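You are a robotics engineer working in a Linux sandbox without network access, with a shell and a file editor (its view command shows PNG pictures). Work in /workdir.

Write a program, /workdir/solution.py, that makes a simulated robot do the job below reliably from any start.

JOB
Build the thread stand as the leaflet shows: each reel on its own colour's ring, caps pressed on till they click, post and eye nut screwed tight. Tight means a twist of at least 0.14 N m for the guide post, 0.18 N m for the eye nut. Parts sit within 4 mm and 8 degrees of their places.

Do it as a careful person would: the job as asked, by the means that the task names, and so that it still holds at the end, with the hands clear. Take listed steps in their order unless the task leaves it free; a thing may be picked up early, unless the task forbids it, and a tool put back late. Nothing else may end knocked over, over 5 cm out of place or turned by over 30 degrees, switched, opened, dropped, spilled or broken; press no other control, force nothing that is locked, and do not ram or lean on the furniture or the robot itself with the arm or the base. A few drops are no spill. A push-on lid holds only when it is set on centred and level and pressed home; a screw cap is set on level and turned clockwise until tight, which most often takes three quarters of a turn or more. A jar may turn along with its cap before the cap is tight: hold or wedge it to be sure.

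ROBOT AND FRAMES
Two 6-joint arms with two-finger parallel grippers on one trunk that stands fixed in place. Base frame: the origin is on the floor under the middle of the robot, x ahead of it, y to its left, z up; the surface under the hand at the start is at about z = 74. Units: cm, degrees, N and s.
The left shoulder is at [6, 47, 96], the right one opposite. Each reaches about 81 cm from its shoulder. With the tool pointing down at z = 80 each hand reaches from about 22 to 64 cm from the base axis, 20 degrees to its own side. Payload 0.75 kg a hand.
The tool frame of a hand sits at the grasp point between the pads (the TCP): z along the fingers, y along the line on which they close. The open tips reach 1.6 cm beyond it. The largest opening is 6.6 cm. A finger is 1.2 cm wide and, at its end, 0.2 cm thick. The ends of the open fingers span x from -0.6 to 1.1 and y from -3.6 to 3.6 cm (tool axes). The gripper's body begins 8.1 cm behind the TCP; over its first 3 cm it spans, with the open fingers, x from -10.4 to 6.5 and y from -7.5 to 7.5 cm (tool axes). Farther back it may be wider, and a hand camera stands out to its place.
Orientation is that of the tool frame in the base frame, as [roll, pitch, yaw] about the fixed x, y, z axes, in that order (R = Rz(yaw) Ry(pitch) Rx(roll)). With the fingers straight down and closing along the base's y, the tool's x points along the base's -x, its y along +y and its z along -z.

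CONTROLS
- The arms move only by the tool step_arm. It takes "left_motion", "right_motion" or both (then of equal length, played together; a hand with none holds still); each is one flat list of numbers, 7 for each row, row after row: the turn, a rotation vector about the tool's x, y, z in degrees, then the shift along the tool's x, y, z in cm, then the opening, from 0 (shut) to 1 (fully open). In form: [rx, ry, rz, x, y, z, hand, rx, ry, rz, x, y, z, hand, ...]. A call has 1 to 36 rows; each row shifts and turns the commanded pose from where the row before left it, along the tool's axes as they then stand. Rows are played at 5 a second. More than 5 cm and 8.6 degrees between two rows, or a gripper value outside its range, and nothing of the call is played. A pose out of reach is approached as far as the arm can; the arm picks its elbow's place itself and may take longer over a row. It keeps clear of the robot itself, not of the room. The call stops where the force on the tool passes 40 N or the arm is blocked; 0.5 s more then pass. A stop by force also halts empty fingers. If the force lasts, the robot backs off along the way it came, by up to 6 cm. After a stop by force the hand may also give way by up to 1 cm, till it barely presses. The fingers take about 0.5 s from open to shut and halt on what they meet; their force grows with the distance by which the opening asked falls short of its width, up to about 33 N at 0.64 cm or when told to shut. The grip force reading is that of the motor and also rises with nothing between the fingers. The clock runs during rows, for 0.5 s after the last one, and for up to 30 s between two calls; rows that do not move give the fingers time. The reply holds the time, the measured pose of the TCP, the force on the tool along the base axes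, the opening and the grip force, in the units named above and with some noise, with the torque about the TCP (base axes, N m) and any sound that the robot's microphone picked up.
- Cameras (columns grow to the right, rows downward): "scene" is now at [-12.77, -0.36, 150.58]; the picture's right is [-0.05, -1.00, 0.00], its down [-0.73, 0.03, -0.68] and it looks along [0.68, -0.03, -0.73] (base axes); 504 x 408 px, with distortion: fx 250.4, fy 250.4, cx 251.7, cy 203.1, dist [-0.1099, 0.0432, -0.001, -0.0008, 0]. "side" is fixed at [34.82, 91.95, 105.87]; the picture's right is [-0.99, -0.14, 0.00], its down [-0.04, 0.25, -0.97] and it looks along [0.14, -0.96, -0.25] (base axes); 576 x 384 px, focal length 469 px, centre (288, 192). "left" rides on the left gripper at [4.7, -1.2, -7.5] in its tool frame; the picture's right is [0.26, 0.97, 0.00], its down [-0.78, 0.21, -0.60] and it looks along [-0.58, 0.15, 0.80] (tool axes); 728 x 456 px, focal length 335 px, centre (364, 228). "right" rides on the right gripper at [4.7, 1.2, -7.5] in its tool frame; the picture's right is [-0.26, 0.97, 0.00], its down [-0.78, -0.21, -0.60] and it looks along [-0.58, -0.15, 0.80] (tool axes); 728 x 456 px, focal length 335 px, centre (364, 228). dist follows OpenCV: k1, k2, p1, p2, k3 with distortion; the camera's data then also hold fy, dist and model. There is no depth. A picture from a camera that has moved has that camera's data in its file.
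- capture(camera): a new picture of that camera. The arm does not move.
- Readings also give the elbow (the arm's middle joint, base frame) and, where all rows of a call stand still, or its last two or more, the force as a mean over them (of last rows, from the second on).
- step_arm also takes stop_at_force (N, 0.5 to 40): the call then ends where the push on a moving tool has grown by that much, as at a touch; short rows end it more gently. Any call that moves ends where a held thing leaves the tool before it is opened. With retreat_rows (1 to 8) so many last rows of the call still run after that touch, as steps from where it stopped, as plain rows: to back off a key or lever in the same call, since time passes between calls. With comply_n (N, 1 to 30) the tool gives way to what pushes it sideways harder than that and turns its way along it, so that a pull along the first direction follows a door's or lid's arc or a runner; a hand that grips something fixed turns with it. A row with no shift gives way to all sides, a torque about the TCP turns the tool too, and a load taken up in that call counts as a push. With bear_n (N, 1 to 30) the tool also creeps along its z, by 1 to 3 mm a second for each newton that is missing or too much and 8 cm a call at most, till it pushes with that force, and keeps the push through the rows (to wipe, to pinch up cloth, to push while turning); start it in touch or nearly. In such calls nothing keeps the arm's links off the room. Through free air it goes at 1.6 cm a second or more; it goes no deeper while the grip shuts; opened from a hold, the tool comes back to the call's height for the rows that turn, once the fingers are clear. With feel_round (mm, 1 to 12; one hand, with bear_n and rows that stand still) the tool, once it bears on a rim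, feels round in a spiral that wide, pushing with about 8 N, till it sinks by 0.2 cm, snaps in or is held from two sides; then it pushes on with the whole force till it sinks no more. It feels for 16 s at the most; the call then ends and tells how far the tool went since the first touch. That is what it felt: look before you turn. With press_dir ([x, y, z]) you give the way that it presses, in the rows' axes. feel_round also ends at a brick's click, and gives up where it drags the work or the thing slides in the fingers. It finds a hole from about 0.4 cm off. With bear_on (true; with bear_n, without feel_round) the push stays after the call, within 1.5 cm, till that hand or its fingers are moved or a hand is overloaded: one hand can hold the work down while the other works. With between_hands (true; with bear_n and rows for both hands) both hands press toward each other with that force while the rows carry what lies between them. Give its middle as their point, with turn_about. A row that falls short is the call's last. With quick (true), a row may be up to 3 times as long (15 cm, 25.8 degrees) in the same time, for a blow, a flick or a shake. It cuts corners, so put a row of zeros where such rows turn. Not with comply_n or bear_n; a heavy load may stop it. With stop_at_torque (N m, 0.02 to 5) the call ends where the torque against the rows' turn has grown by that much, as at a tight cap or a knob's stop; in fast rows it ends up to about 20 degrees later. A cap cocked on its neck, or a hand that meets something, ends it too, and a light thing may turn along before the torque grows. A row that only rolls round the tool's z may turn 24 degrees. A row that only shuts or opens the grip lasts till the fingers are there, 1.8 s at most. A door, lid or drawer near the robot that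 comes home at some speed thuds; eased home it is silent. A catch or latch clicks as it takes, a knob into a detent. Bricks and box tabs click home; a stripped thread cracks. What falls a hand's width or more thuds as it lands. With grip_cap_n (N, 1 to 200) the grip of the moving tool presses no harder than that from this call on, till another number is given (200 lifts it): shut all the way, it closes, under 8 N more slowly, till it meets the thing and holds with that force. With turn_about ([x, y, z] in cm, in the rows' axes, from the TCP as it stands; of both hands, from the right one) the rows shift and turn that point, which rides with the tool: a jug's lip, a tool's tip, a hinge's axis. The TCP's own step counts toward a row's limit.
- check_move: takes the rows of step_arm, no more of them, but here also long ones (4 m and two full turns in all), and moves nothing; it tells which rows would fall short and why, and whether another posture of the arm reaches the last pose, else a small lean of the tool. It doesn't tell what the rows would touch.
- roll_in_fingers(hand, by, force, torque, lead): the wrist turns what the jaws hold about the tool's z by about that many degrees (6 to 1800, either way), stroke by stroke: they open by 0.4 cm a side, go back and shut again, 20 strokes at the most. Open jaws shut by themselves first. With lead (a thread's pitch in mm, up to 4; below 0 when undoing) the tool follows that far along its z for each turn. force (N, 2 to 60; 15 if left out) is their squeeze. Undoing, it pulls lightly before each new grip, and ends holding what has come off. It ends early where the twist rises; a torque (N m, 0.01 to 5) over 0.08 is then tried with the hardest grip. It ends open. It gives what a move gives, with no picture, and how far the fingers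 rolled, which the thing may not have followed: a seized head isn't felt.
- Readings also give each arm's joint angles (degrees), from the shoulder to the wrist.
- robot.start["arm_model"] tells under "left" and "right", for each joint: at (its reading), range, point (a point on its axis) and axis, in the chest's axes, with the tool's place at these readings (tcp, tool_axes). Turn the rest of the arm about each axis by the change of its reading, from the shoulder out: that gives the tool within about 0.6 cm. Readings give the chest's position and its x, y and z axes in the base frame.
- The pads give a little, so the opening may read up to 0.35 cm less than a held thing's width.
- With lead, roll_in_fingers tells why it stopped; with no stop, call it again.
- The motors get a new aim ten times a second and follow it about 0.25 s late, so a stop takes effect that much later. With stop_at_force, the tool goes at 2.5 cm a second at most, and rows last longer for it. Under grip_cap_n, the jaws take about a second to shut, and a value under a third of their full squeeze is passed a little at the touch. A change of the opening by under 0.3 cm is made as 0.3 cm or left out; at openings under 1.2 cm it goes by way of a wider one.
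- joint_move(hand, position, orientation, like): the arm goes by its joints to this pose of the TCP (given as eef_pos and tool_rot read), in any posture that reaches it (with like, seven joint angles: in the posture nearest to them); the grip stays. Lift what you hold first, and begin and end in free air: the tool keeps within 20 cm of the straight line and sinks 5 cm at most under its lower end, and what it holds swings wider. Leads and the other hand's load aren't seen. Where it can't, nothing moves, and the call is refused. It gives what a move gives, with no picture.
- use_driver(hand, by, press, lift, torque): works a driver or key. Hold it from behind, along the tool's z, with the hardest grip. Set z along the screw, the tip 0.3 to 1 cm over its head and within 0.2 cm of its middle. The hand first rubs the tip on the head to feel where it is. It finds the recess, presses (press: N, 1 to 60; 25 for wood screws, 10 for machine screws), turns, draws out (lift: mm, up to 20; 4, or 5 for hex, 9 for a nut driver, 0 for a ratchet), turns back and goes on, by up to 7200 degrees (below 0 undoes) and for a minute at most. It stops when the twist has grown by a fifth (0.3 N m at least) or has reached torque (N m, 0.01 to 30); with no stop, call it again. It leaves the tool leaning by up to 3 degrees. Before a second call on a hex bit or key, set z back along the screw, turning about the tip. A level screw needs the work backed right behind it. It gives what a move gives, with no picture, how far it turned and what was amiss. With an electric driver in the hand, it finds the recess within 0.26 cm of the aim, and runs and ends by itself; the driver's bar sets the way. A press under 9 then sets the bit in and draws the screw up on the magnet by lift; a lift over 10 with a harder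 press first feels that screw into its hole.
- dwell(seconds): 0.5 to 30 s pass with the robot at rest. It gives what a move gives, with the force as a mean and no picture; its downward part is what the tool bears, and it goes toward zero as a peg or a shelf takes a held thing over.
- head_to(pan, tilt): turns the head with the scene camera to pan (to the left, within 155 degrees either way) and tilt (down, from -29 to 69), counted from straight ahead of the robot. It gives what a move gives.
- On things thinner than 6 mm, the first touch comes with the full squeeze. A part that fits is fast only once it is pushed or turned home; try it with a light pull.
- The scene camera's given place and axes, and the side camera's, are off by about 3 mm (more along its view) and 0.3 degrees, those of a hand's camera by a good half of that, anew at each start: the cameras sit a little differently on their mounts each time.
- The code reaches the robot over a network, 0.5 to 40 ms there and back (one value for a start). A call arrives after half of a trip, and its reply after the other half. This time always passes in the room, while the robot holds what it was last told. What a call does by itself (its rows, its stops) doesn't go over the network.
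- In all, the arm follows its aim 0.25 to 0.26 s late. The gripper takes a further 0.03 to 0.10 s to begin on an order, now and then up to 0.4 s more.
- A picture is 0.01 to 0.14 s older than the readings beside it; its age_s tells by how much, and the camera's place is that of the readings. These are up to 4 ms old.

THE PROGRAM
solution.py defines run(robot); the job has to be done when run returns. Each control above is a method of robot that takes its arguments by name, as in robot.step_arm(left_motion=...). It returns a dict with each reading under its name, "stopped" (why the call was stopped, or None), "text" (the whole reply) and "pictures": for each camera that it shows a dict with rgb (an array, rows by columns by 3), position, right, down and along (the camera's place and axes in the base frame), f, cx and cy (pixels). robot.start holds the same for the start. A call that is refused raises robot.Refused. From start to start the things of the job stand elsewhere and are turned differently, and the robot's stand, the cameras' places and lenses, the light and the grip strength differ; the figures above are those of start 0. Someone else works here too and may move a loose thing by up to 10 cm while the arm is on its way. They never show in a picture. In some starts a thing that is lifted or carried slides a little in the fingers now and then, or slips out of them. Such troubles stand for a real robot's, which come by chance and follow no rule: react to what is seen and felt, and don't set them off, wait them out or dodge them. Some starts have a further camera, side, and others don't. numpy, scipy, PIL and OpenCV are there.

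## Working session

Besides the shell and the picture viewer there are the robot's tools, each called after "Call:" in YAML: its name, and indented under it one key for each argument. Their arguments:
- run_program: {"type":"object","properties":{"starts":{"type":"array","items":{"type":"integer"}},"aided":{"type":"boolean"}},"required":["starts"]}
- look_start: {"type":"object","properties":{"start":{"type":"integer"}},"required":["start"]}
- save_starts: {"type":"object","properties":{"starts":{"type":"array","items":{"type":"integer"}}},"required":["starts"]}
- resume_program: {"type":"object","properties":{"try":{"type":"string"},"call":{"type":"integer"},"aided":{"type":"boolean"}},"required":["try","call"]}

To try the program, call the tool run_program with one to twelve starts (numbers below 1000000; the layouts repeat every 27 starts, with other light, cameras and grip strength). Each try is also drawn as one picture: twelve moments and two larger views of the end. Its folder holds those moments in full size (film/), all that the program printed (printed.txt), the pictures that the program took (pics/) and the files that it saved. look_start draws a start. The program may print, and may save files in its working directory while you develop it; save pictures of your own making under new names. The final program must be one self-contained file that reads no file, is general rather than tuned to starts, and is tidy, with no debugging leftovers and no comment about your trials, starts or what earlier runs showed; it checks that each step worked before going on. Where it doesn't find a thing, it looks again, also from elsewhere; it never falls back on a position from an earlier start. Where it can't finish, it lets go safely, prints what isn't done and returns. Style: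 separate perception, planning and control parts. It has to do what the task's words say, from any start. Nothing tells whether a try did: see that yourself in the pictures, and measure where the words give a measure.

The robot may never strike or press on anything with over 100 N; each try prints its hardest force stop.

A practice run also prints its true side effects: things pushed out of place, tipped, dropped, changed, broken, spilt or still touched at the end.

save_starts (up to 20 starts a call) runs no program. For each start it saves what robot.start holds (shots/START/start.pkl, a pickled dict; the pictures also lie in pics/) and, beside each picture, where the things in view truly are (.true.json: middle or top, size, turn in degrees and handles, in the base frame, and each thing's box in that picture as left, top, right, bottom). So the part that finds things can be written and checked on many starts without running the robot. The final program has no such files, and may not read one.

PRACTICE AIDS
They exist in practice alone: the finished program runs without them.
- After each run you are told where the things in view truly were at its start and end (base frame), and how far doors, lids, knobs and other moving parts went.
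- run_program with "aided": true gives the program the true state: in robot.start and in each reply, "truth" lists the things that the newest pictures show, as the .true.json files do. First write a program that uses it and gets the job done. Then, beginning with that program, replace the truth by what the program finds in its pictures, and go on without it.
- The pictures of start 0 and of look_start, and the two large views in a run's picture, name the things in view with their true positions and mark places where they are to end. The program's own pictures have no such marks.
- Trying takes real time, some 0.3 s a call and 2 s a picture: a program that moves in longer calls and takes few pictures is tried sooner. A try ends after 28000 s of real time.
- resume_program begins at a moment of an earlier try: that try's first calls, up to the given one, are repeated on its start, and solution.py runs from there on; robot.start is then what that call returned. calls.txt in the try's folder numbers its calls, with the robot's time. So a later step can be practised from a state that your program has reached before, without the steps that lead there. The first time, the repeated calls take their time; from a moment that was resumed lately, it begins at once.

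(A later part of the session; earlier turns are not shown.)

```bash
cd /workdir; cat src/c_shapes.py src/e_view.py
```

```text
# =============================================================================
# Shapes
# =============================================================================

class Block:
    """A convex solid given by its corners."""

    def __init__(self, corners, planes=None):
        self.corners = np.asarray(corners, float)
        if planes is None:
            planes = np.unique(ConvexHull(self.corners).equations.round(5), axis=0)
        self.planes = planes

    @classmethod
    def box(cls, x, y, z):
        return cls(list(itertools.product(x, y, z)))

    def placed(self, at, rot):
        normals = self.planes[:, :3] @ rot.T
        return Block(at + self.corners @ rot.T, np.c_[normals, self.planes[:, 3] - normals @ at])

    @functools.lru_cache(64)
    def dots(self, spacing):
        """Its corners, and points about that far apart between them."""
        between = np.vstack([np.linspace(a, b, int(np.linalg.norm(b - a) / spacing) + 2)
                             for a, b in itertools.combinations(self.corners, 2)])
        between = between[self.gap(between) > -0.01]
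        first = np.unique(np.floor(between / spacing), axis=0, return_index=True)[1]
        return np.vstack([self.corners, between[first]])

    def gap(self, points):
        return (points @ self.planes[:, :3].T + self.planes[:, 3]).max(-1)

    def hides(self, points, eye):
        """Does it stand between each point and the eye?"""
        near = points @ self.planes[:, :3].T + self.planes[:, 3] - 0.05
        far = self.planes[:, :3] @ eye + self.planes[:, 3] - 0.05
        cross = near / np.where(np.abs(near - far) < 1e-9, 1e-9, near - far)
        enter = np.where((near > 0) & (far <= 0), cross, 0).max(1)
        leave = np.where((near <= 0) & (far > 0), cross, 1).min(1)
        return (enter < leave) & ~((near > 0) & (far > 0)).any(1)


class Shape:
    """A turned solid.  Its outline (radius, height) runs from the underside round
    the outside to the top; `creases` names the corners that show as lines.  `ring` gives
    the middle's height, the radius and the wire's radius of a ring that stands on its top."""

    CELL = 0.02

    def __init__(self, name, outline, creases, ring=None):
        self.name = name
        outline = np.array(outline, float)
        self.length = sum(ring) if ring else outline[:, 1].max()
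        self.ring = ring and (ring[0] - self.length / 2, *ring[1:])
        self.radius = outline[:, 0].max()
        self.outline = outline - [0, self.length / 2]
        self.creases = creases
        step = np.roll(outline, -1, 0) - outline
        self.normals = unit(np.c_[step[:, 1], -step[:, 0]])
        size = np.ceil(np.array([self.radius + 0.5, self.length + 1]) / self.CELL).astype(int)
        solid = np.zeros(size[::-1], np.uint8)
        cv2.fillPoly(solid, [np.round((outline + [0, 0.5]) / self.CELL).astype(np.int32)], 1)
        self.field = self.CELL * (cv2.distanceTransform(1 - solid, cv2.DIST_L2, 5)
                                  - cv2.distanceTransform(solid, cv2.DIST_L2, 5))

    @functools.cache
    def dots(self, spacing):
        hull = self.outline
        if self.ring:
            arc = np.linspace(0.5, np.pi, 6)
            hull = np.vstack([hull[:-1], [0, self.ring[0]] + sum(self.ring[1:]) * np.c_[np.sin(arc), -np.cos(arc)]])
        rims = np.vstack([np.linspace(a, b, int(np.linalg.norm(b - a) / spacing) + 2)[1:]
                          for a, b in zip(hull, hull[1:])])
        return np.vstack([circle(r, z, int(2 * np.pi * r / spacing) + 1)[0] for r, z in rims])

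    def gap(self, r, z):
        z = z + self.length / 2 + 0.5
        rows, columns = self.field.shape
        i = np.clip(z / self.CELL + 0.5, 0, rows - 1).astype(int)
        j = np.minimum(r / self.CELL + 0.5, columns - 1).astype(int)
        return self.field[i, j] + np.hypot(z - i * self.CELL, r - j * self.CELL)


SPINDLE = Shape("spindle", [(0, 0), (0.4, 0), (0.49, 0.12), (0.49, 1.45), (0.71, 1.45), (0.71, 6.66), (0.43, 7.45),
                            (0.285, 7.45), (0.285, 8.14), (0.16, 8.3), (0, 8.3)], (4, 6, 7))
REEL = Shape("reel", [(0.845, 0), (0.99, 0), (0.99, 0.43), (1.12, 0.43), (1.37, 0.66), (1.37, 5.14), (1.12, 5.37),
                      (0.99, 5.37), (0.99, 5.8), (0.845, 5.8)], (0, 1, 2, 7, 8, 9))
CAP = Shape("cap", [(0, 0), (1.2, 0), (1.245, 0.06), (1.245, 1.0), (1.215, 1.1), (0, 1.1)], (1, 4))
DISC = Shape("disc", [(0.34, 0), (1.7, 0), (1.82, 0.14), (1.82, 0.66), (1.63, 0.89), (0.48, 0.9), (0.34, 0.73)],
             (1, 3, 4, 5, 6))
NUT = Shape("nut", [(0, 0), (1.17, 0), (1.24, 0.11), (1.24, 1.13), (1.16, 1.25), (1.0, 1.25), (0.52, 1.5), (0, 1.56)],
            (1, 3, 4, 5), ring=(2.27, 0.69, 0.14))
POST = Shape("post", [(0, 0), (0.895, 0), (0.895, 1.4), (0.49, 1.85), (0.49, 10.7), (1.26, 10.7), (1.26, 13.42),
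                      (1.1, 13.53), (0.275, 13.53), (0.275, 15.1), (0.19, 15.2), (0, 15.2)], (1, 2, 5, 6, 8))
STUD = Shape("stud", [(0, 0), (0.39, 0), (0.39, 0.9), (0.28, 1.1), (0, 1.1)], (1, 3))


def circle(radius, height, count):
    """Points of a circle round the z axis and its tangents there."""
    a = (np.arange(count) + 0.5) * 2 * np.pi / count
    c, s = np.cos(a), np.sin(a)
    return np.c_[radius * c, radius * s, np.full(count, height)], np.c_[-s, c, 0 * a]


class Part:
    """A shape at a place; `at` is its middle and the z of `rot` its axis."""

    def __init__(self, shape, at, axis=UP, kind=None):
        self.shape, self.kind = shape, kind
        self.at = np.array(at, float)
        self.rot = frame_about(unit(np.array(axis, float)))

    @property
    def axis(self):
        return self.rot[:, 2]

    def along(self, height):
        """The point of its axis that far from its lower end."""
        return self.at + (height - self.shape.length / 2) * self.axis

    def resting(self, floor):
        """The height of its middle when it rests on a floor."""
        return floor + (self.shape.outline @ [math.hypot(*self.axis[:2]), -self.axis[2]]).max()

    def placed(self, at, rot):
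        return Part(self.shape, at + rot @ self.at, rot @ self.axis, self.kind)

    def overlaps(self, other):
        core = min(self.shape.radius, self.shape.length / 2, other.shape.radius)
        return np.linalg.norm(self.at - other.at) < 1.5 * core or other.gap(self.dots(1.0)).min() < -0.4

    def dots(self, spacing):
        """Points about that far apart all over it."""
        return self.at + self.shape.dots(spacing) @ self.rot.T

    def gap(self, points):
        x, y, z = np.moveaxis((points - self.at) @ self.rot, -1, 0)
        gap = self.shape.gap(np.hypot(x, y), z)
        if self.shape.ring:
            height, radius, wire = self.shape.ring
            gap = np.minimum(gap, np.hypot(np.hypot(x, z - height) - radius, y) - wire)
        return gap

    def hides(self, points, eye):
        rays = unit(eye - points)
        reach = math.hypot(self.shape.radius, self.shape.length / 2)
        nearest = np.einsum("ij,ij->i", self.at - points, rays)
        travel = np.maximum(nearest - reach, 0.1)
        hidden = np.zeros(len(points), bool)
        for least in np.geomspace(0.1, reach / 4, 16):
            gap = self.gap(points + travel[:, None] * rays)
            hidden |= gap < -0.015
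            travel += np.maximum(gap, least)
        return hidden

    def lines(self, eye, spacing):
        """Points of the lines that it shows to an eye, and the lines' directions."""
        shape = self.shape
        e = self.rot.T @ (eye - self.at)
        off, toward = max(math.hypot(e[0], e[1]), 1e-6), math.atan2(e[1], e[0])
        points, tangents = [], []
        for i, (r, z) in enumerate(shape.outline):
            if r == 0:
                continue
            p, t = circle(r, z, int(np.clip(2 * np.pi * r / spacing, 10, 56)))
            outward = p[:, :2] @ e[:2] / r - r
            (ar, az), (br, bz) = shape.normals[i - 1], shape.normals[i]
            before, after = ar * outward + az * (e[2] - z) > 0, br * outward + bz * (e[2] - z) > 0
            shown = (before & after) if i in shape.creases else np.zeros(len(p), bool)
            if ar * bz - az * br > 0:
                shown |= before != after
            points.append(p[shown])
            tangents.append(t[shown])
            r2, z2 = shape.outline[(i + 1) % len(shape.outline)]
            cosine = (r - bz * (e[2] - z) / br) / off if br > 0.3 else 2
            count = int(math.hypot(r2 - r, z2 - z) / spacing + 0.5)
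            if abs(cosine) < 1 and count:
                share = (np.arange(count)[:, None] + 0.5) / count
                for a in (toward - math.acos(cosine), toward + math.acos(cosine)):
                    c, s = math.cos(a), math.sin(a)
                    step = np.array([(r2 - r) * c, (r2 - r) * s, z2 - z])
                    points.append([r * c, r * s, z] + share * step)
                    tangents.append(np.tile(unit(step), (count, 1)))
        if shape.ring:
            height, radius, wire = shape.ring
            p, t = (v[:, [0, 2, 1]] for v in circle(radius, 0, int(np.clip(2 * np.pi * radius / spacing, 8, 24))))
            p[:, 2] += height
            points += [p + sign * wire * unit(np.cross(t, e - p)) for sign in (1, -1)]
            tangents += [t, t]
        points, tangents = self.at + np.vstack(points) @ self.rot.T, np.vstack(tangents) @ self.rot.T
        shown = ~self.hides(points, eye)
        return points[shown], tangents[shown]


class Base:
    """The stand's base; `at` is the middle of its top."""

    COLOURS = ("green", "blue", "silver", "teal")
    HOLES = 4.21 * np.array([[1, 1, 0], [1, -1, 0], [-1, -1, 0], [-1, 1, 0]])
    RING = (1.565, 2.32)
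    HEIGHT = 3.2
    BODY = Block.box((-7.5, 7.5), (-7.5, 7.5), (-HEIGHT, 0))

    def __init__(self, at, rot):
        self.at, self.rot = np.array(at, float), rot

    def hole(self, colour):
        return self.at + self.rot @ self.HOLES[self.COLOURS.index(colour)]

    def inside(self, points):
        """How far inside its border the points lie, seen from above."""
        return (7.5 - np.abs((points - self.at) @ self.rot)[..., :2]).min(-1)

    def solids(self):
        return [self.BODY.placed(self.at, self.rot), Part(STUD, self.at + STUD.length / 2 * UP)]

    def lines(self, eye, spacing):
        rings = [circle(r, 0, 36) for r in self.RING]
        points = np.vstack([hole + p for hole in self.HOLES for p, _ in rings])
        tangents = np.vstack([t for _ in self.HOLES for _, t in rings])
        return self.at + points @ self.rot.T, tangents @ self.rot.T


class Mat:
    """The felted board that the kit comes on, with the spindles' rack and the post's
    peg; `at` is the middle of its top."""

    HALF = np.array([15.0, 35.0])
    THICK = 1.1
    BODY = Block.box((-HALF[0], HALF[0]), (-HALF[1], HALF[1]), (-THICK, 0))
    RACK = Block.box((5.5, 8.5), (11.5, 31.5), (0, 1.55))
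    SPINDLES = np.array([[7, y, 0.1] for y in (14, 19, 24, 29)])
    PEG = np.array([7, -14, 0])

    def __init__(self, at, rot):
        self.at, self.rot = np.array(at, float), rot

    def solids(self):
        peg = Part(STUD, self.at + self.rot @ self.PEG + STUD.length / 2 * UP)
        return [self.BODY.placed(self.at, self.rot), self.RACK.placed(self.at, self.rot), peg]

    def inside(self, points):
        """How far inside its border the points lie, seen from above."""
        return (self.HALF - np.abs((points - self.at) @ self.rot)[..., :2]).min(-1)

    def lines(self, eye, spacing):
        corners = np.array([[1, 1, 0], [1, -1, 0], [-1, -1, 0], [-1, 1, 0]]) * np.r_[self.HALF - 0.25, 0]
        sides = np.roll(corners, -1, 0) - corners
        points = (corners[:, None] + np.linspace(0.03, 0.97, 50)[:, None] * sides[:, None]).reshape(-1, 3)
        return self.at + points @ self.rot.T, np.repeat(unit(sides), 50, 0) @ self.rot.T


class Gripper:
    """The hand's solids in its tool frame."""

    WIDEST = 6.6
    PAD = np.array([0.35, 0.0, 1.5])       # where parts are taken, midway between the fingers' end edges
    BLADE = Block([(x, y, 1.5) for x in (-0.03, 0.97) for y in (0, 0.25)]
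                  + [(x, y, -4.3) for x in (-1.0, 2.35) for y in (0.45, 2.5)])
    ROOT = Block([(x, y, -4.3) for x in (-1.0, 2.35) for y in (0.45, 2.5)] + [(3.25, y, -5.5) for y in (0.7, 3.5)]
                 + [(x, y, -8.1) for x in (-1.7, 3.25) for y in (0.7, 4.2)])
    BODY = [Block.box((-3, 2.5), (-7.5, 7.5), (-12, -8.1)), Block.box((-10.4, -2), (-4, 4), (-14, -8.1)),
            Block.box((2.5, 6.5), (-3, 3), (-11, -7.2)), Block.box((-3.5, 3.5), (-3.5, 3.5), (-24, -11))]

    @staticmethod
    def on_pad(points):
        """How far inside the pads' outline the points lie."""
        x, back = points[..., 0], 1.5 - points[..., 2]
        return np.min([back, x + 0.15 + 0.17 * back, 0.97 + 0.24 * back - x, 2 - back], 0)

    @classmethod
    def fingers(cls, opening, blocks=(BLADE, ROOT)):
        return [block.placed(np.array([0, sign * opening / 2, 0]), np.diag([1.0, sign, 1]))
                for block in blocks for sign in (1, -1)]

    @classmethod
    @functools.cache
    def dots(cls, opening):
        """Points that stand for the blades, and sparser ones for the rest."""
        return (np.vstack([b.dots(0.7) for b in cls.fingers(opening, [cls.BLADE])]),
                np.vstack([b.dots(2.0) for b in cls.fingers(opening, [cls.ROOT]) + cls.BODY]))


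def link(a, b, half):
    """A square bar from a to b."""
    return Block.box((-half, half), (-half, half), (-half, np.linalg.norm(b - a) + half)).placed(a, frame_about(unit(b - a)))


class Seat:
    """Where a part belongs: on the base, or on top of the part in the seat `host`."""

    DEPTH = {SPINDLE: 1.45, REEL: 6.85, CAP: 0.8, POST: 1.1, DISC: 1.67, NUT: 0.77}     # how far each goes in or on

    def __init__(self, bench, kind, shape, colour=None, host=None):
        self.bench, self.kind, self.shape, self.colour, self.host = bench, kind, shape, colour, host
        self.depth = self.DEPTH[shape]
        self.part = None        # the part, once it is in or on
        self.done = False       # whether that is home and fast

    def __str__(self):
        return {SPINDLE: f"spindle in the {self.colour} ring", REEL: f"{self.colour} reel",
                CAP: f"cap on the {self.colour} reel", POST: "guide post", DISC: "tension disc", NUT: "eye nut"}[self.shape]

    def mouth(self):
        """Where the part's lower end first meets what takes it."""
        if self.host:
            return self.host.part.along(self.host.shape.length)
        return self.bench.base.hole(self.colour) if self.colour else self.bench.base.at + STUD.length * UP

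    def filled(self, lift=0.0):
        return Part(self.shape, self.mouth() + (self.shape.length / 2 - self.depth + lift) * UP, UP, self.kind)


class Bench:
    """What is known of the table top."""

    TABLE = 74.0
    FELT = TABLE + Mat.THICK
    BASE_TOP = FELT + Base.HEIGHT
    TRUNK = Block.box((-30, 18.5), (-80, 80), (60, 83.5))
    CLUTTER = Block.box((20, 75), (-60, 60), (TABLE, FELT + 2))

    def __init__(self, mat, base, leaflet):
        self.mat, self.base, self.leaflet = mat, base, leaflet
        self.loose = []
        self.lost = []          # parts as they last were before they went missing
        far_first = sorted(Base.COLOURS, key=lambda colour: -base.hole(colour)[0])
        spindles = [Seat(self, "spindle", SPINDLE, colour) for colour in far_first]
        post = Seat(self, "post", POST)
        self.steps = [spindles, [Seat(self, s.colour, REEL, s.colour, s) for s in spindles],
                      [Seat(self, "cap", CAP, s.colour, s) for s in spindles],
                      [post], [Seat(self, "disc", DISC, host=post)], [Seat(self, "nut", NUT, host=post)]]
        self.seats = sum(self.steps, [])

    def stocked(self):
        """The spindles in their rack and the post on its peg, as the kit comes."""
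        feet = [(SPINDLE, foot) for foot in Mat.SPINDLES] + [(POST, Mat.PEG)]
        return [Part(shape, self.mat.at + self.mat.rot @ foot + shape.length / 2 * UP, UP, shape.name) for shape, foot in feet]

    def missing(self):
        """The kinds of which more are needed than are known to lie about."""
        needed = collections.Counter(seat.kind for seat in self.seats if not seat.part)
        return list(needed - collections.Counter(part.kind for part in self.loose))

    def move_base(self, base):
        turn = base.rot @ self.base.rot.T
        for seat in self.seats:
            if seat.part:
                seat.part = seat.part.placed(base.at - turn @ self.base.at, turn)
        self.base = base

    def parts(self):
        return self.loose + [seat.part for seat in self.seats if seat.part]

    def add(self, part):
        """Note a loose part that has been found."""
        self.loose.append(part)
        self.lost = [other for other in self.lost if other.kind in self.missing()]

    def solids(self, *without):
        fixed = [self.TRUNK, *self.leaflet, *self.mat.solids(), *([] if self.base in without else self.base.solids())]
        return fixed + [part for part in self.parts() if part not in without]

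    def doubtful(self):
        """Solids that fill the space where parts may lie or stand unnoticed."""
        ghosts = [Block.box(*(part.at[:2, None] + [-11, 11]), (self.TABLE, self.FELT + part.shape.length)) for part in self.lost]
        return [self.CLUTTER, *ghosts]

    def screens(self, *without):
        """What may hide a part.  The mat is left out, as parts may seem to lie a little in it."""
        return [s for s in self.solids(*without) if isinstance(s, Part) or s.corners[:, 2].max() > self.FELT + 1]

    def floor(self, points):
        return np.select([self.base.inside(points) > 0, self.mat.inside(points) > 0], [self.BASE_TOP, self.FELT], self.TABLE)


# =============================================================================
# Perception
# =============================================================================

class View:
    """A picture without distortion, the place of its camera, and the robot's own
    solids that stand in it."""

    def __init__(self, picture, at, rot, own=()):
        self.rgb, self.at, self.rot, self.own = picture["rgb"], at, rot, list(own)
        self.focal = picture["f"]
        self.centre = np.array([picture["cx"], picture["cy"]]) - 0.5
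        if np.any(picture.get("dist", 0)):
            lens = np.array([[self.focal, 0, self.centre[0]], [0, picture["fy"], self.centre[1]], [0, 0, 1]])
            self.focal, self.centre = 2 * self.focal, 2 * self.centre
            ideal = np.array([[self.focal, 0, self.centre[0]], [0, self.focal, self.centre[1]], [0, 0, 1]])
            size = (2 * self.rgb.shape[1], 2 * self.rgb.shape[0])
            maps = cv2.initUndistortRectifyMap(lens, np.array(picture["dist"], float), None, ideal, size, cv2.CV_32FC1)
            self.rgb = cv2.remap(self.rgb, *maps, cv2.INTER_CUBIC)

    def project(self, points):
        c = (points - self.at) @ self.rot
        return self.centre + self.focal * c[..., :2] / np.maximum(c[..., 2:], 0.1)

    def ray(self, pixel):
        d = (np.asarray(pixel, float) - self.centre) / self.focal
        return unit(np.concatenate([d, np.ones_like(d[..., :1])], -1)) @ self.rot.T

    def on_level(self, pixel, z):
        ray = self.ray(pixel)
        return self.at + ray * (z - self.at[2]) / ray[..., 2:]

    def sample(self, pixels):
        flat = pixels.reshape(len(pixels), -1, 2).astype(np.float32)
        colours = cv2.remap(self.rgb, flat, None, cv2.INTER_LINEAR, borderMode=cv2.BORDER_REPLICATE)
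        return colours.reshape(*pixels.shape[:-1], 3).astype(np.float32)

    def shows(self, points, solids=(), border=3):
        """Which points lie in the picture with nothing in front of them."""
        pixels = self.project(points)
        shown = np.all((pixels > border) & (pixels < np.array(self.rgb.shape[1::-1]) - 1 - border), 1)
        for solid in [*self.own, *solids]:
            if shown.any():
                shown[shown] = ~solid.hides(points[shown], self.at)
        return shown

    def edges(self, thing, solids, reach):
        """Look across each line of the thing for edges, `reach` pixels to either side.
        Gives how each line moves with the thing, and the edges' offsets and strengths."""
        points, tangents = thing.lines(self.at, 4 * np.linalg.norm(thing.at - self.at) / self.focal)
        shown = self.shows(points, solids)
        points, tangents = points[shown], tangents[shown]
        steps = np.arange(-reach - 1.5, reach + 1.6, 0.5)
        if not len(points):
            return np.zeros((0, 6)), np.zeros((0, len(steps) - 6)), np.zeros((0, len(steps) - 6))
        pixels = self.project(points)
        along = unit(self.project(points + 0.01 * tangents) - pixels + 1e-9)
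        normal = along[:, ::-1] * [1, -1]
        grid = (pixels[:, None, None] + steps[:, None, None] * normal[:, None, None]
                + np.arange(-1.5, 1.6)[:, None] * along[:, None, None])
        profile = self.sample(grid).mean(2)
        change = (profile[:, 4:] + profile[:, 3:-1] - profile[:, 1:-3] - profile[:, :-4]) / 3
        slope = np.linalg.norm(change, axis=2) / (6 + 0.03 * profile[:, 2:-2].mean(2))
        left, middle, right = slope[:, :-2], slope[:, 1:-1], slope[:, 2:]
        peak = (middle > left) & (middle >= right)
        offsets = steps[3:-3] + 0.25 * peak * (left - right) / np.minimum(left - 2 * middle + right, -1e-6)
        strengths = peak * middle ** 3 / (middle ** 3 + 1)
        c = (points - self.at) @ self.rot
        push = np.c_[normal, -np.einsum("ij,ij->i", normal, c[:, :2]) / c[:, 2]] * self.focal / c[:, 2:] @ self.rot.T
        return np.c_[push, np.cross(points - thing.at, push)], offsets, strengths


class HandView(View):
    """A hand camera's picture, with the joint readings that it was taken at."""

    def __init__(self, picture, chain, q, width):
        super().__init__(picture, *chain.eye(q))
        self.chain, self.q, self.width = chain, q, width
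        self.update()

    def update(self):
        """Place the camera by what is now known of the arm."""
        self.at, self.rot = self.chain.eye(self.q)
        self.own = [finger.placed(*self.chain.pose(self.q)) for finger in Gripper.fingers(self.width)]
        return self


class Fit:
    """Moves a thing till its lines lie on the pictures' edges.  `spread` says how far
    it may shift and turn from where it was, along the axes `frame`."""

    NOISE = 1.0     # pixels; neighbouring points of a line err together

    def __init__(self, thing, views, solids, spread, reaches=(6, 3, 2), frame=np.eye(3)):
        axes = np.kron(np.eye(2), frame)
        prior = axes @ np.diag(1 / np.square(spread)) @ axes.T
        at, rot = thing.at.copy(), thing.rot.copy()
        for reach in reaches:
            if isinstance(thing, Part) and thing.shape.ring:
                spin = self.best_spin(thing, views, solids, reach)
                thing.rot, rot = thing.rot @ spin, rot @ spin
            moves, offsets, strengths = map(np.vstack, zip(*[v.edges(thing, solids, reach) for v in views]))
            gone = np.r_[thing.at - at, log_rot(thing.rot @ rot.T)]
            step = np.zeros(6)
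            for width in np.geomspace(reach / 2, max(0.6, reach / 5), 6):
                weights = strengths * np.exp(-0.5 * np.square((offsets - (moves @ step)[:, None]) / width))
                total = weights.sum(1) + 1e-9
                trust = total / (total + 0.25) / max(self.NOISE, width) ** 2
                self.information = moves.T @ (moves * trust[:, None])
                pull = moves.T @ (trust * (weights * offsets).sum(1) / total)
                step = np.linalg.solve(self.information + prior, pull - prior @ gone)
            thing.at, thing.rot = thing.at + step[:3], exp_rot(step[3:]) @ thing.rot
        near = strengths * np.exp(-0.5 * np.square((offsets - (moves @ step)[:, None]) / 0.8))
        self.thing, self.count = thing, len(moves)
        self.support = near.max(1).sum() / (self.count + 5)
        self.clear = self.support > 0.42 and self.count > 25     # whether the pictures show it there

    @staticmethod
    def best_spin(part, views, solids, reach):
        """The turn about its axis that lays a part's ring best on the edges."""
        def support(spin):
            turned = copy.copy(part)
            turned.rot = part.rot @ spin
            _, offsets, strengths = map(np.vstack, zip(*[view.edges(turned, solids, reach) for view in views]))
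            return (strengths * np.exp(-0.5 * np.square(offsets / (0.5 + reach / 4)))).max(1).sum() / (len(offsets) + 5)

        return max(rot_z(np.radians(np.arange(-90, 90, 15) if reach > 3 else [-6, 0, 6])), key=support)
```

```bash
cd /workdir; cat src/f_find.py src/g_loose.py
```

```text
class Plan:
    """A picture laid out flat on a level, as seen from above; rows run along x."""

    def __init__(self, view, centre, half, z, cell):
        self.view, self.cell = view, cell
        x, y = (c + np.arange(-int(h / cell), int(h / cell) + 1) * cell for c, h in zip(centre, half))
        self.points = np.stack(np.broadcast_arrays(x[:, None], y, z), -1)
        self.tone = np.log(view.sample(view.project(self.points)) + 8)

    def kernel(self, half):
        """Offsets (x, y) of the cells of a filter that reaches that far."""
        steps = np.arange(-int(half / self.cell), int(half / self.cell) + 1) * self.cell
        return np.stack(np.meshgrid(steps, steps, indexing="ij"), -1)

    @staticmethod
    def contrast(image, inner, outer):
        kernel = (inner / inner.sum() - outer / outer.sum()).astype(np.float32)
        return cv2.filter2D(image, -1, kernel, borderType=cv2.BORDER_REPLICATE)

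    def shifted(self, image, offset):
        move = np.array([[1, 0, -offset[1] / self.cell], [0, 1, -offset[0] / self.cell]])
        return cv2.warpAffine(image, move, image.shape[1::-1])

    def cells(self, points):
        """Row and column, not rounded, in which the picture shows each point."""
        eye, corner = self.view.at, self.points[0, 0]
        return (eye + (points - eye) * (eye[2] - corner[2]) / (eye[2] - points[:, 2:]) - corner)[:, :2] / self.cell

    def cover(self, dots):
        """The cells that a solid with these points covers."""
        dots = dots[dots[:, 2] < self.view.at[2] - 0.5]
        mask = np.zeros(self.points.shape[:2], np.uint8)
        if len(dots):
            cv2.fillConvexPoly(mask, cv2.convexHull(np.round(4 * self.cells(dots)[:, ::-1]).astype(np.int32)), 1, shift=2)
        return mask > 0

    def peak(self, image):
        cell = np.unravel_index(image.argmax(), image.shape)
        return image[cell], self.points[cell]


WORK_MIDDLE, WORK_HALF = (53, 0), (33, 62)
RING_TONES = np.array([[-0.22, 0.72, 0.03], [-0.45, 0.11, 1.15], [0.46, 0.75, 1.01], [-0.3, 0.6, 0.85]])


def find_base(view, centre, half, rises=(0,), yaws=np.radians(np.arange(0, 360, 4))):
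    """The base by its four rings, whose colours stand out from the wood round them."""
    best = (0, None)
    for rise in rises:
        plan = Plan(view, centre, half, Bench.BASE_TOP + rise, 0.3)
        r = np.linalg.norm(plan.kernel(3), axis=-1)
        step = plan.contrast(plan.tone, (r > 1.65) & (r < 2.25), (r > 2.5) & (r < 3))
        rings = []
        for tone in RING_TONES:
            share = step @ tone / (tone @ tone)
            stray = np.linalg.norm(step - share[..., None] * tone, axis=-1) / np.linalg.norm(tone)
            rings.append(np.clip(share - stray, 0, 1).astype(np.float32))
        for yaw in yaws:
            found = [plan.shifted(ring, rot_z(yaw) @ hole) for ring, hole in zip(rings, Base.HOLES)]
            score, at = plan.peak(sum(np.sqrt(f) for f in found))
            if score > best[0]:
                best = (score, Base(at, rot_z(yaw)))
    return best[1] if best[0] > 1.7 else None


def find_mat(view):
    """The mat by its border, where grey felt meets the table's wood."""
    plan = Plan(view, WORK_MIDDLE, WORK_HALF, Bench.FELT, 0.5)
    grey = plan.tone[..., 2] - plan.tone[..., 0]
    grey = np.clip((grey - np.percentile(grey, 25)) / 0.3, 0, 1)
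    offsets = plan.kernel(42)
    best = (0, None)
    for yaw in np.radians(np.arange(-30, 31, 1.5)):
        inside = (Mat.HALF - np.abs(offsets @ rot_z(yaw)[:2, :2])).min(-1)
        score, at = plan.peak(plan.contrast(grey, (inside > 0) & (inside < 2), (inside < 0) & (inside > -2)))
        if score > best[0]:
            best = (score, Mat(at, rot_z(yaw)))
    return best[1] if best[0] > 0.25 else None


def find_leaflet(view, mat):
    """The leaflet, a big white sheet that leans back from its lower edge, as solids."""
    plan = Plan(view, WORK_MIDDLE, WORK_HALF, Bench.TABLE, 0.5)
    felt = np.median(plan.tone[mat.inside(plan.points) > 2], 0)
    tone = plan.tone - felt
    white = (tone[..., 0] - tone[..., 2] < 0.2) & (tone[..., 2] > 0.1) & (mat.inside(plan.points) < -1.5)
    white = cv2.morphologyEx((white & (plan.points[..., 0] > mat.at[0])).astype(np.uint8), cv2.MORPH_CLOSE, np.ones((3, 3)))
    white = cv2.morphologyEx(white, cv2.MORPH_OPEN, np.ones((3, 3)))
    _, labels, stats, _ = cv2.connectedComponentsWithStats(white)
    sheet = (white > 0) & (stats[labels, cv2.CC_STAT_AREA] * plan.cell ** 2 > 40)
    if sheet.sum() * plan.cell ** 2 < 200:
        return []
    columns = np.flatnonzero(sheet.any(0))
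    edge = plan.points[sheet.argmax(0)[columns], columns]
    turns = rot_z(np.radians(np.arange(-40, 41)))
    depths = edge @ turns[..., 0].T
    turn = turns[(np.abs(depths - np.percentile(depths, 30, 0)) < 0.6).sum(0).argmax()]
    edge = edge @ turn
    front = np.percentile(edge[:, 0], 30)
    ends = edge[edge[:, 0] < front + 8, 1]
    corners = [(front + back, y, Bench.TABLE + up) for back, up in ((-0.5, 0), (5, 31), (20, 31), (20, 0))
               for y in (ends.min() - 1, ends.max() + 1)]
    return [Block(np.array(corners) @ turn.T)]


class Calibration:
    """Learns how both arms differ from their readings, from what their cameras see of
    the base.  The base may have stood in several places."""

    ARM_SPREAD = np.r_[np.radians([2.5] * 6), [0.5] * 3, np.radians([0.25] * 2), [0.12] * 3, np.radians([0.2] * 3)]
    ARM_NOISE = np.diag(np.square([0.035] * 3 + [0.001] * 3))

    def __init__(self, chains):
        self.chains = chains
        self.sightings = {side: [] for side in chains}
        self.guess = np.zeros(34)
        self.spread = np.tile(self.ARM_SPREAD, 2)
        self.values = self.guess.copy()

    def add_place(self, base, spread):
        place = [*base.at[:2], math.atan2(base.rot[1, 0], base.rot[0, 0])]
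        self.guess, self.values = np.r_[self.guess, place], np.r_[self.values, place]
        self.spread = np.r_[self.spread, spread, spread, 0.03 * spread]

    def add(self, side, view, fit):
        axes = np.kron(np.eye(2), view.rot)
        doubt = np.linalg.inv(axes.T @ fit.information @ axes) + self.ARM_NOISE
        self.sightings[side].append((view.q, len(self.values) - 3, (fit.thing.at - view.at) @ view.rot,
                                     view.rot.T @ fit.thing.rot, np.linalg.cholesky(np.linalg.inv(doubt)).T))
        self.values = least_squares(self.misses, self.values, x_scale=self.spread, loss="soft_l1", f_scale=3,
                                    max_nfev=12).x
        for chain, error in zip(self.chains.values(), self.values[:34].reshape(2, 17)):
            chain.error = error

    def misses(self, values):
        misses = [(values - self.guess) / self.spread]
        for (side, chain), error in zip(self.chains.items(), values[:34].reshape(2, 17)):
            if self.sightings[side]:
                q, place, at, rot, weight = map(np.array, zip(*self.sightings[side]))
                eye_at, eye_rot = chain.eye(q, error)
                base_at = np.c_[values[place], values[place + 1], np.full(len(q), Bench.BASE_TOP)]
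                miss = np.c_[np.einsum("ni,nij->nj", base_at - eye_at, eye_rot) - at,
                             log_rot(inverse(eye_rot) @ rot_z(values[place + 2]) @ inverse(rot))]
                misses.append(np.einsum("nij,nj->ni", weight, miss).ravel())
        return np.concatenate(misses)

    @property
    def base(self):
        x, y, yaw = self.values[-3:]
        return Base([x, y, Bench.BASE_TOP], rot_z(yaw))


# Each kind of part: its shape, its tone against the felt (brightness, red over green and
# blue over green, all as logarithms), and how much that varies.
KINDS = {
    "spindle": (SPINDLE, (-0.1, 0.17, -0.3), (0.45, 0.08, 0.14)),
    "green": (REEL, (-1.6, -0.9, -1.1), (0.7, 0.4, 0.45)),
    "blue": (REEL, (-1.6, -0.55, 1.0), (0.7, 0.35, 0.4)),
    "silver": (REEL, (-0.95, -0.1, 0.12), (0.36, 0.1, 0.1)),
    "teal": (REEL, (-1.6, -1.6, 0.18), (0.7, 0.7, 0.25)),
    "cap": (CAP, (0.45, -0.03, 0.07), (0.2, 0.07, 0.09)),
    "post": (POST, (-0.6, -0.15, 0.25), (0.7, 0.12, 0.14)),
    "disc": (DISC, (-0.55, 0.9, 0.0), (0.5, 0.35, 0.25)),
    "nut": (NUT, (-0.8, 0.27, -0.75), (0.6, 0.14, 0.27)),
}
WOOD_TONE = np.array([-0.22, 0.18, -0.22])
TONE_AXES = np.array([[1 / 3, 1, 0], [1 / 3, -1, -1], [1 / 3, 0, 1]])

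# The tilts of its axis, in degrees, at which a shape rests on a flat floor and against an edge.
TILTS = {SPINDLE: ((0, 90), (80, 100)), REEL: ((0, 90), (70,)), CAP: ((0, 90), (20, 38)),
         POST: ((0, 88), (80, 96)), DISC: ((0,), (15, 30)), NUT: ((0, 90, 114), (25, 70))}
STEADY = {SPINDLE: (0, 90), REEL: (0, 90, 180), CAP: (0, 90, 180), POST: (0, 88), DISC: (0, 90, 180), NUT: (0,)}


def likely_axes(shape, on_edge):
    """The ways in which a loose part may lie."""
    flat, leaning = TILTS[shape]
    step = min(20, 60 / shape.length)
    axes = [UP]
    for tilt in flat[1:] + leaning * on_edge:
        turn = 180 if tilt == 90 and shape in (REEL, CAP) else 360
        axes += list((rot_z(np.radians(np.arange(0, turn, step))) @ rot_y(np.radians(tilt)))[..., 2])
    return axes


class Search(Plan):
    """Looks for loose parts in a region of a picture."""

    def __init__(self, view, bench, centre, half, cell, on_base=False):
        super().__init__(view, centre, half, (Bench.BASE_TOP if on_base else Bench.FELT) + 1, cell)
        self.bench, self.on_base = bench, on_base
        self.colours = np.exp(self.tone)
        pixels = view.project(self.points)
        self.seen = np.all((pixels > 2) & (pixels < np.array(view.rgb.shape[1::-1]) - 3), -1)
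        self.clear = self.seen.copy()
        for solid in view.own + bench.screens():
            covered = self.seen & self.cover(solid.dots(1.0) if isinstance(solid, Part) or solid in view.own else solid.corners)
            self.clear &= ~covered
            self.seen[covered] = ~solid.hides(self.points[covered], view.at)
        tone = self.tone @ TONE_AXES
        ground = tone - WOOD_TONE * (bench.mat.inside(view.on_level(pixels, Bench.FELT)) < 0)[..., None]
        felt = np.median(ground[self.clear], 0) if self.clear.any() else np.zeros(3)
        light = np.clip(128 + 100 * (ground[..., 0] - felt[0]) * self.clear, 0, 255).astype(np.uint8)
        light = (cv2.medianBlur(light, 2 * int(4 / cell) + 1) - 128.0) / 100
        felt = felt + light[..., None] * [1, 0, 0]
        self.tone = tone - felt
        self.headroom = np.log(263) - felt[..., 0]
        self.ground = np.abs((ground - felt) / [0.3, 0.1, 0.12]).max(-1) < 1

    @functools.lru_cache(16)
    def paint(self, kind):
        """How well each cell has the kind's colour, from 0 to 1."""
        _, tone, spread = KINDS[kind]
        off = (self.tone - tone) / spread
        if kind == "cap":
            off[..., 0] = np.minimum(self.tone[..., 0] / np.clip(self.headroom / 0.8, 0.3, 1) - tone[0], 0) / spread[0]
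        return (np.exp(-0.5 * np.square(np.square(off).sum(-1) / 2.2)) * self.seen).astype(np.float32)

    def edges(self):
        """For each of eight directions, where an edge runs that way."""
        colours = cv2.GaussianBlur(self.colours, (0, 0), 0.7)
        down, right = np.gradient(colours, axis=(0, 1))
        maps = []
        for c, s, _ in level(np.arange(8) * np.pi / 8):
            sharp = np.linalg.norm(c * right - s * down, axis=2) - 1.5 * np.linalg.norm(c * down + s * right, axis=2)
            sharp = np.maximum(sharp, 0) / (4 + 0.02 * colours.mean(2))
            maps.append(np.where(self.seen, cv2.dilate(sharp / (sharp + 1), np.ones((3, 3))), 0.3))
        return np.array(maps, np.float32)

    def spots(self, kind, most=6):
        """Places with the kind's colour and bare ground round them, the likeliest first."""
        shape = KINDS[kind][0]
        r = np.linalg.norm(self.kernel(4.5), axis=-1)
        paint = self.paint(kind) * self.clear
        score = self.contrast(paint, r < 0.85 * shape.radius, (r > 3.3) & (r < 4.5))
        bare = cv2.blur((self.ground | ~self.clear).astype(np.float32), r.shape)
        score *= np.clip(bare / 0.6, 0, 1) ** 2
        spots = []
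        while len(spots) < most and score.max() > 0.12:
            value, at = self.peak(score)
            apart = np.linalg.norm(self.points - at, axis=-1)
            blob = paint * (apart < max(shape.radius, shape.length / 2) + 0.6)
            spots.append((value, np.tensordot(blob, self.points, 2) / blob.sum()))
            score[apart < max(2.2 * shape.radius, shape.length / 2)] = 0
        return spots

    def guesses(self, kind, near, reach):
        """Slide the part, lying in each likely way, to where its lines and its colour
        agree best with the picture, at most `reach` from a place.  The best come first."""
        shape, n = KINDS[kind][0], int(reach / self.cell)
        layers = np.pad(np.vstack([self.edges, [self.paint(kind)]]), ((0, 0), (n, n), (n, n)))
        windows = sliding_window_view(layers, (2 * n + 1,) * 2, (1, 2))
        on_edge = not self.on_base and abs(self.bench.mat.inside(near)) < reach + max(shape.radius, shape.length / 2)
        flat = Bench.BASE_TOP if self.on_base else Bench.FELT if self.bench.mat.inside(near) > 0 else Bench.TABLE
        found = []
        for axis in likely_axes(shape, int(on_edge)):
            part = Part(shape, near, axis, kind)
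            part.at[2] = part.resting(Bench.FELT - 0.4 if on_edge else flat)
            points, tangents = part.lines(self.view.at, 0.3)
            ahead = self.cells(points + 0.01 * tangents) - self.cells(points)
            ways = np.round(np.arctan2(ahead[:, 1], ahead[:, 0]) * 8 / np.pi).astype(int) % 8
            lines, skin = (np.clip(np.round(self.cells(p)).astype(int), 0, np.array(self.seen.shape) - 1).T
                           for p in (points, part.dots(0.8)))
            score = windows[(ways, *lines)].mean(0) * (0.3 + np.minimum(windows[(8, *skin)].mean(0), 0.6))
            shift = np.subtract(np.unravel_index(score.argmax(), score.shape), n) * self.cell
            ray = part.at + np.r_[shift, 0] - self.view.at
            if on_edge:
                floor = Bench.TABLE if self.bench.mat.inside(self.view.at + ray) < -0.5 else Bench.FELT
                ray *= (part.resting(floor) - self.view.at[2]) / ray[2]
            part.at = self.view.at + ray
            found.append((score.max(), part))
        return [part for _, part in sorted(found, key=lambda entry: -entry[0])]

    def match(self, part):
        """How well a part's outline agrees with the patch of its colour, from 0 to 1."""
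        paint = self.paint(part.kind)
        inside = self.cover(part.dots(0.4)) & self.seen
        near = cv2.dilate(inside.astype(np.uint8), np.ones((int(2.0 / self.cell),) * 2)) > 0
        total, stray = paint[inside].sum(), paint[near & ~inside & self.clear].sum()
        return min(1, total / (0.3 * inside.sum() + 1)) * (0.4 + 0.6 * total / (total + stray + 1))


def hollow(cap, views):
    """How much darker the middle of a cap's face is than the rest of it, for the face
    that the views show best, and whether that is the cap's top."""
    view = max(views, key=lambda v: abs(unit(v.at - cap.at) @ cap.axis))
    top = (view.at - cap.at) @ cap.axis > 0
    height = CAP.length / 2 * (1 if top else -1)
    middle, rim = (view.sample(view.project(cap.at + circle(r, height, 16)[0] @ cap.rot.T)).mean(1) for r in (0.17, 0.75))
    return 1 - np.percentile(middle, 30) / np.median(rim), top


def colour_of(reel, views):
    """Which of the four colours a reel's thread has."""
    tones = []
    for view in views:
        facing = unit(np.cross(reel.axis, np.cross(view.at - reel.at, reel.axis)))
        points = reel.at + np.linspace(-1.9, 1.9, 9)[:, None] * reel.axis + REEL.radius * facing
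        tones += list(np.log(view.sample(view.project(points[:, None]))[view.shows(points), 0] + 8) @ TONE_AXES)
    hue = np.median(tones, 0)[1:] if tones else np.zeros(2)
    return min(Base.COLOURS, key=lambda kind: np.linalg.norm((hue - KINDS[kind][1][1:]) / np.sqrt(KINDS[kind][2][1:])))


def rested(part, bench, eye):
    """The part at rest on a flat floor, moved there along the line of sight; None if it
    seems to be propped on something."""
    tilt = angle_between(part.axis, UP)
    steady = min(np.radians(STEADY[part.shape]), key=lambda other: abs(other - tilt))
    floors = np.unique(bench.floor(part.dots(1.0)))
    if part.shape is NUT and tilt > 0.8:
        steady = tilt
    flat = Part(part.shape, part.at, (rot_z(math.atan2(*part.axis[1::-1])) @ rot_y(steady))[:, 2], part.kind)
    sink = min(part.at[2] - flat.resting(floors), key=abs)
    if abs(sink) > 1.2 or len(floors) > 1 and (abs(steady - tilt) > 0.12 or abs(sink) > 0.3):
        return None
    flat.at -= sink * (eye - part.at) / (eye - part.at)[2]
    return flat


def follow_up(part, views, bench, spread=0.4):
    """The fit of a part that should be about where it was.  It is taken to rest on a flat
    floor unless the pictures clearly show otherwise."""
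    screens = bench.screens(part)
    best = Fit(copy.copy(part), views, screens, [spread, spread, 0.25, 0.08, 0.08, 0.08], (12, 8, 5, 3, 2))
    least = best.support - 0.12
    for start in (part, best.thing):
        flat = rested(start, bench, views[-1].at)
        if flat:
            tilt = 0.08 if flat.shape is NUT and flat.axis[2] < 0.9 else 0.002
            Fit(flat, views, screens, [spread, spread, 0.02, tilt, tilt, 0.1], (12, 8, 5))
            fit = Fit(flat, views, screens, [0.1, 0.1, 0.1, tilt, tilt, 0.05], (3, 2))
            if fit.support > least:
                best, least = fit, fit.support + 0.02
    return best


def identify(kind, views, bench, near, reach, on_base=False):
    """How well, from 0 to 1, a part of this kind explains what the pictures show near a place, and that part."""
    half = reach + 3.2 + KINDS[kind][0].length / 2
    searches = [Search(view, bench, near[:2], (half, half), 0.1, on_base) for view in views]

    def scored(fit):
        return fit.support * np.mean([s.match(fit.thing) for s in searches]) * min(1, fit.count / 40), fit.thing

    options = []
    for search in searches:
        for part in search.guesses(kind, near, reach)[:4]:
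            Fit(part, [search.view], bench.screens(), [0.3, 0.3, 0.2, 0.15, 0.15, 0.15], (5, 3))
            options.append(scored(Fit(part, views, bench.screens(), [0.5, 0.5, 0.5, 0.2, 0.2, 0.2], (10, 6, 4, 3, 2))))
    score, part = scored(follow_up(max(options, key=lambda option: option[0])[1], views, bench, 0.2))
    if part.shape is CAP:
        darker, top = hollow(part, views)
        if top == (darker > 0.1):
            part = Part(CAP, part.at, -part.axis, kind)
    sunk = part.resting(bench.floor(part.dots(1.0)).min()) - part.at[2] > 0.5
    return 0 if sunk or part.shape is REEL and colour_of(part, views) != kind else score, part


def strips(shape, feet, axes, views, screens):
    """For each way that a slender part might stand, how clearly a strip of its width
    stands out there in the pictures, from 0 to 1."""
    heights = np.linspace(0.22, 0.78, 9) * shape.length
    radii = np.interp(heights - shape.length / 2, *shape.outline[1:-1].T[::-1])
    middles = feet[:, None] + heights[:, None] * axes[:, None]
    total, count = 0, 3
    for view in views:
        across = unit(np.cross(axes[:, None], middles - view.at))
        blur = 1.5 * np.linalg.norm(middles - view.at, axis=-1) / view.focal + 0.12
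        tones = [np.log(view.sample(view.project(middles + sign * (radii + out * blur)[..., None] * across)) + 8)
                 for sign in (1, -1) for out in (1, -1)]
        steps = np.minimum(*(np.linalg.norm(tones[k] - tones[k + 1], axis=-1) for k in (0, 2)))
        alike = np.linalg.norm(tones[0] - tones[2], axis=-1)
        shown = view.shows(middles.reshape(-1, 3), screens).reshape(steps.shape)
        total += (shown * np.tanh(steps / (0.15 + 0.3 * alike))).sum(1)
        count += shown.sum(1)
    return total / count


def find_standing(shape, views, bench, foot, reach):
    """The best fit of a slender part that stands upright near a place or leans on its foot there."""
    x, y = grid(*[np.arange(-reach, reach, 0.25)] * 2)
    upright = np.c_[foot[0] + x, foot[1] + y, 0 * x]
    upright[:, 2] = bench.floor(upright)
    x, y = grid(*[np.arange(-0.4, 0.41, 0.02)] * 2)
    feet = np.vstack([upright, np.tile(foot, (len(x), 1))])
    axes = np.vstack([np.tile(UP, (len(upright), 1)), unit(np.c_[x, y, 1 + 0 * x])])
    scores, fits = strips(shape, feet, axes, views, bench.screens()), []
    middles = feet + shape.length / 2 * axes
    for _ in range(4):
        best = scores.argmax()
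        fits.append(follow_up(Part(shape, middles[best], axes[best], shape.name), views, bench))
        scores[np.linalg.norm(middles - middles[best], axis=1) < 1] = 0
    return max(fits, key=lambda fit: fit.support * fit.clear)


def seen_in(seat, views):
    """The best fit of a part in a seat, be it home or not."""
    fits = [Fit(seat.filled(lift), views, seat.bench.screens(seat.part), [0.15, 0.15, 0.25, 0.03, 0.03, 0.001], (8, 5, 3, 2))
            for lift in np.arange(0, min(seat.depth, 1.5), 0.4)]
    return max(fits, key=lambda fit: fit.support - 0.1 * abs(fit.thing.at[2] - seat.filled().at[2]))


def held_in(view, held, doubt):
    """Where a part is between the fingers, in the tool frame.  It is taken to be within
    `doubt` of where it was, unless the picture clearly shows that it has slid."""
    p, R = view.chain.pose(view.q)

    def fit(x, z, pitch, spread, reaches):
        part = Part(held.shape, Gripper.PAD + [x, 0, z] + rot_y(pitch) @ (held.at - Gripper.PAD),
                    rot_y(pitch) @ held.axis, held.kind).placed(p, R)
        return Fit(part, [view], [], spread * np.array([1, 0.5, 1, 0.2, 0.25, 0.2]), reaches, R)

    best = fit(0, 0, 0, doubt, (8, 5, 3, 2) if doubt > 0.1 else (3, 2))
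    least = best.support + 0.08
    for start in itertools.product((0, -0.4, 0.4), (0, -0.4, 0.4), (0, -0.2, 0.2)):
        other = fit(*start, 0.25, (12, 8, 5, 3, 2))
        if other.support > least:
            best, least = other, other.support + 0.03
        if best.support > 0.55:
            break
    return best.thing.placed(-R.T @ p, R.T) if best.support > 0.3 else held
```

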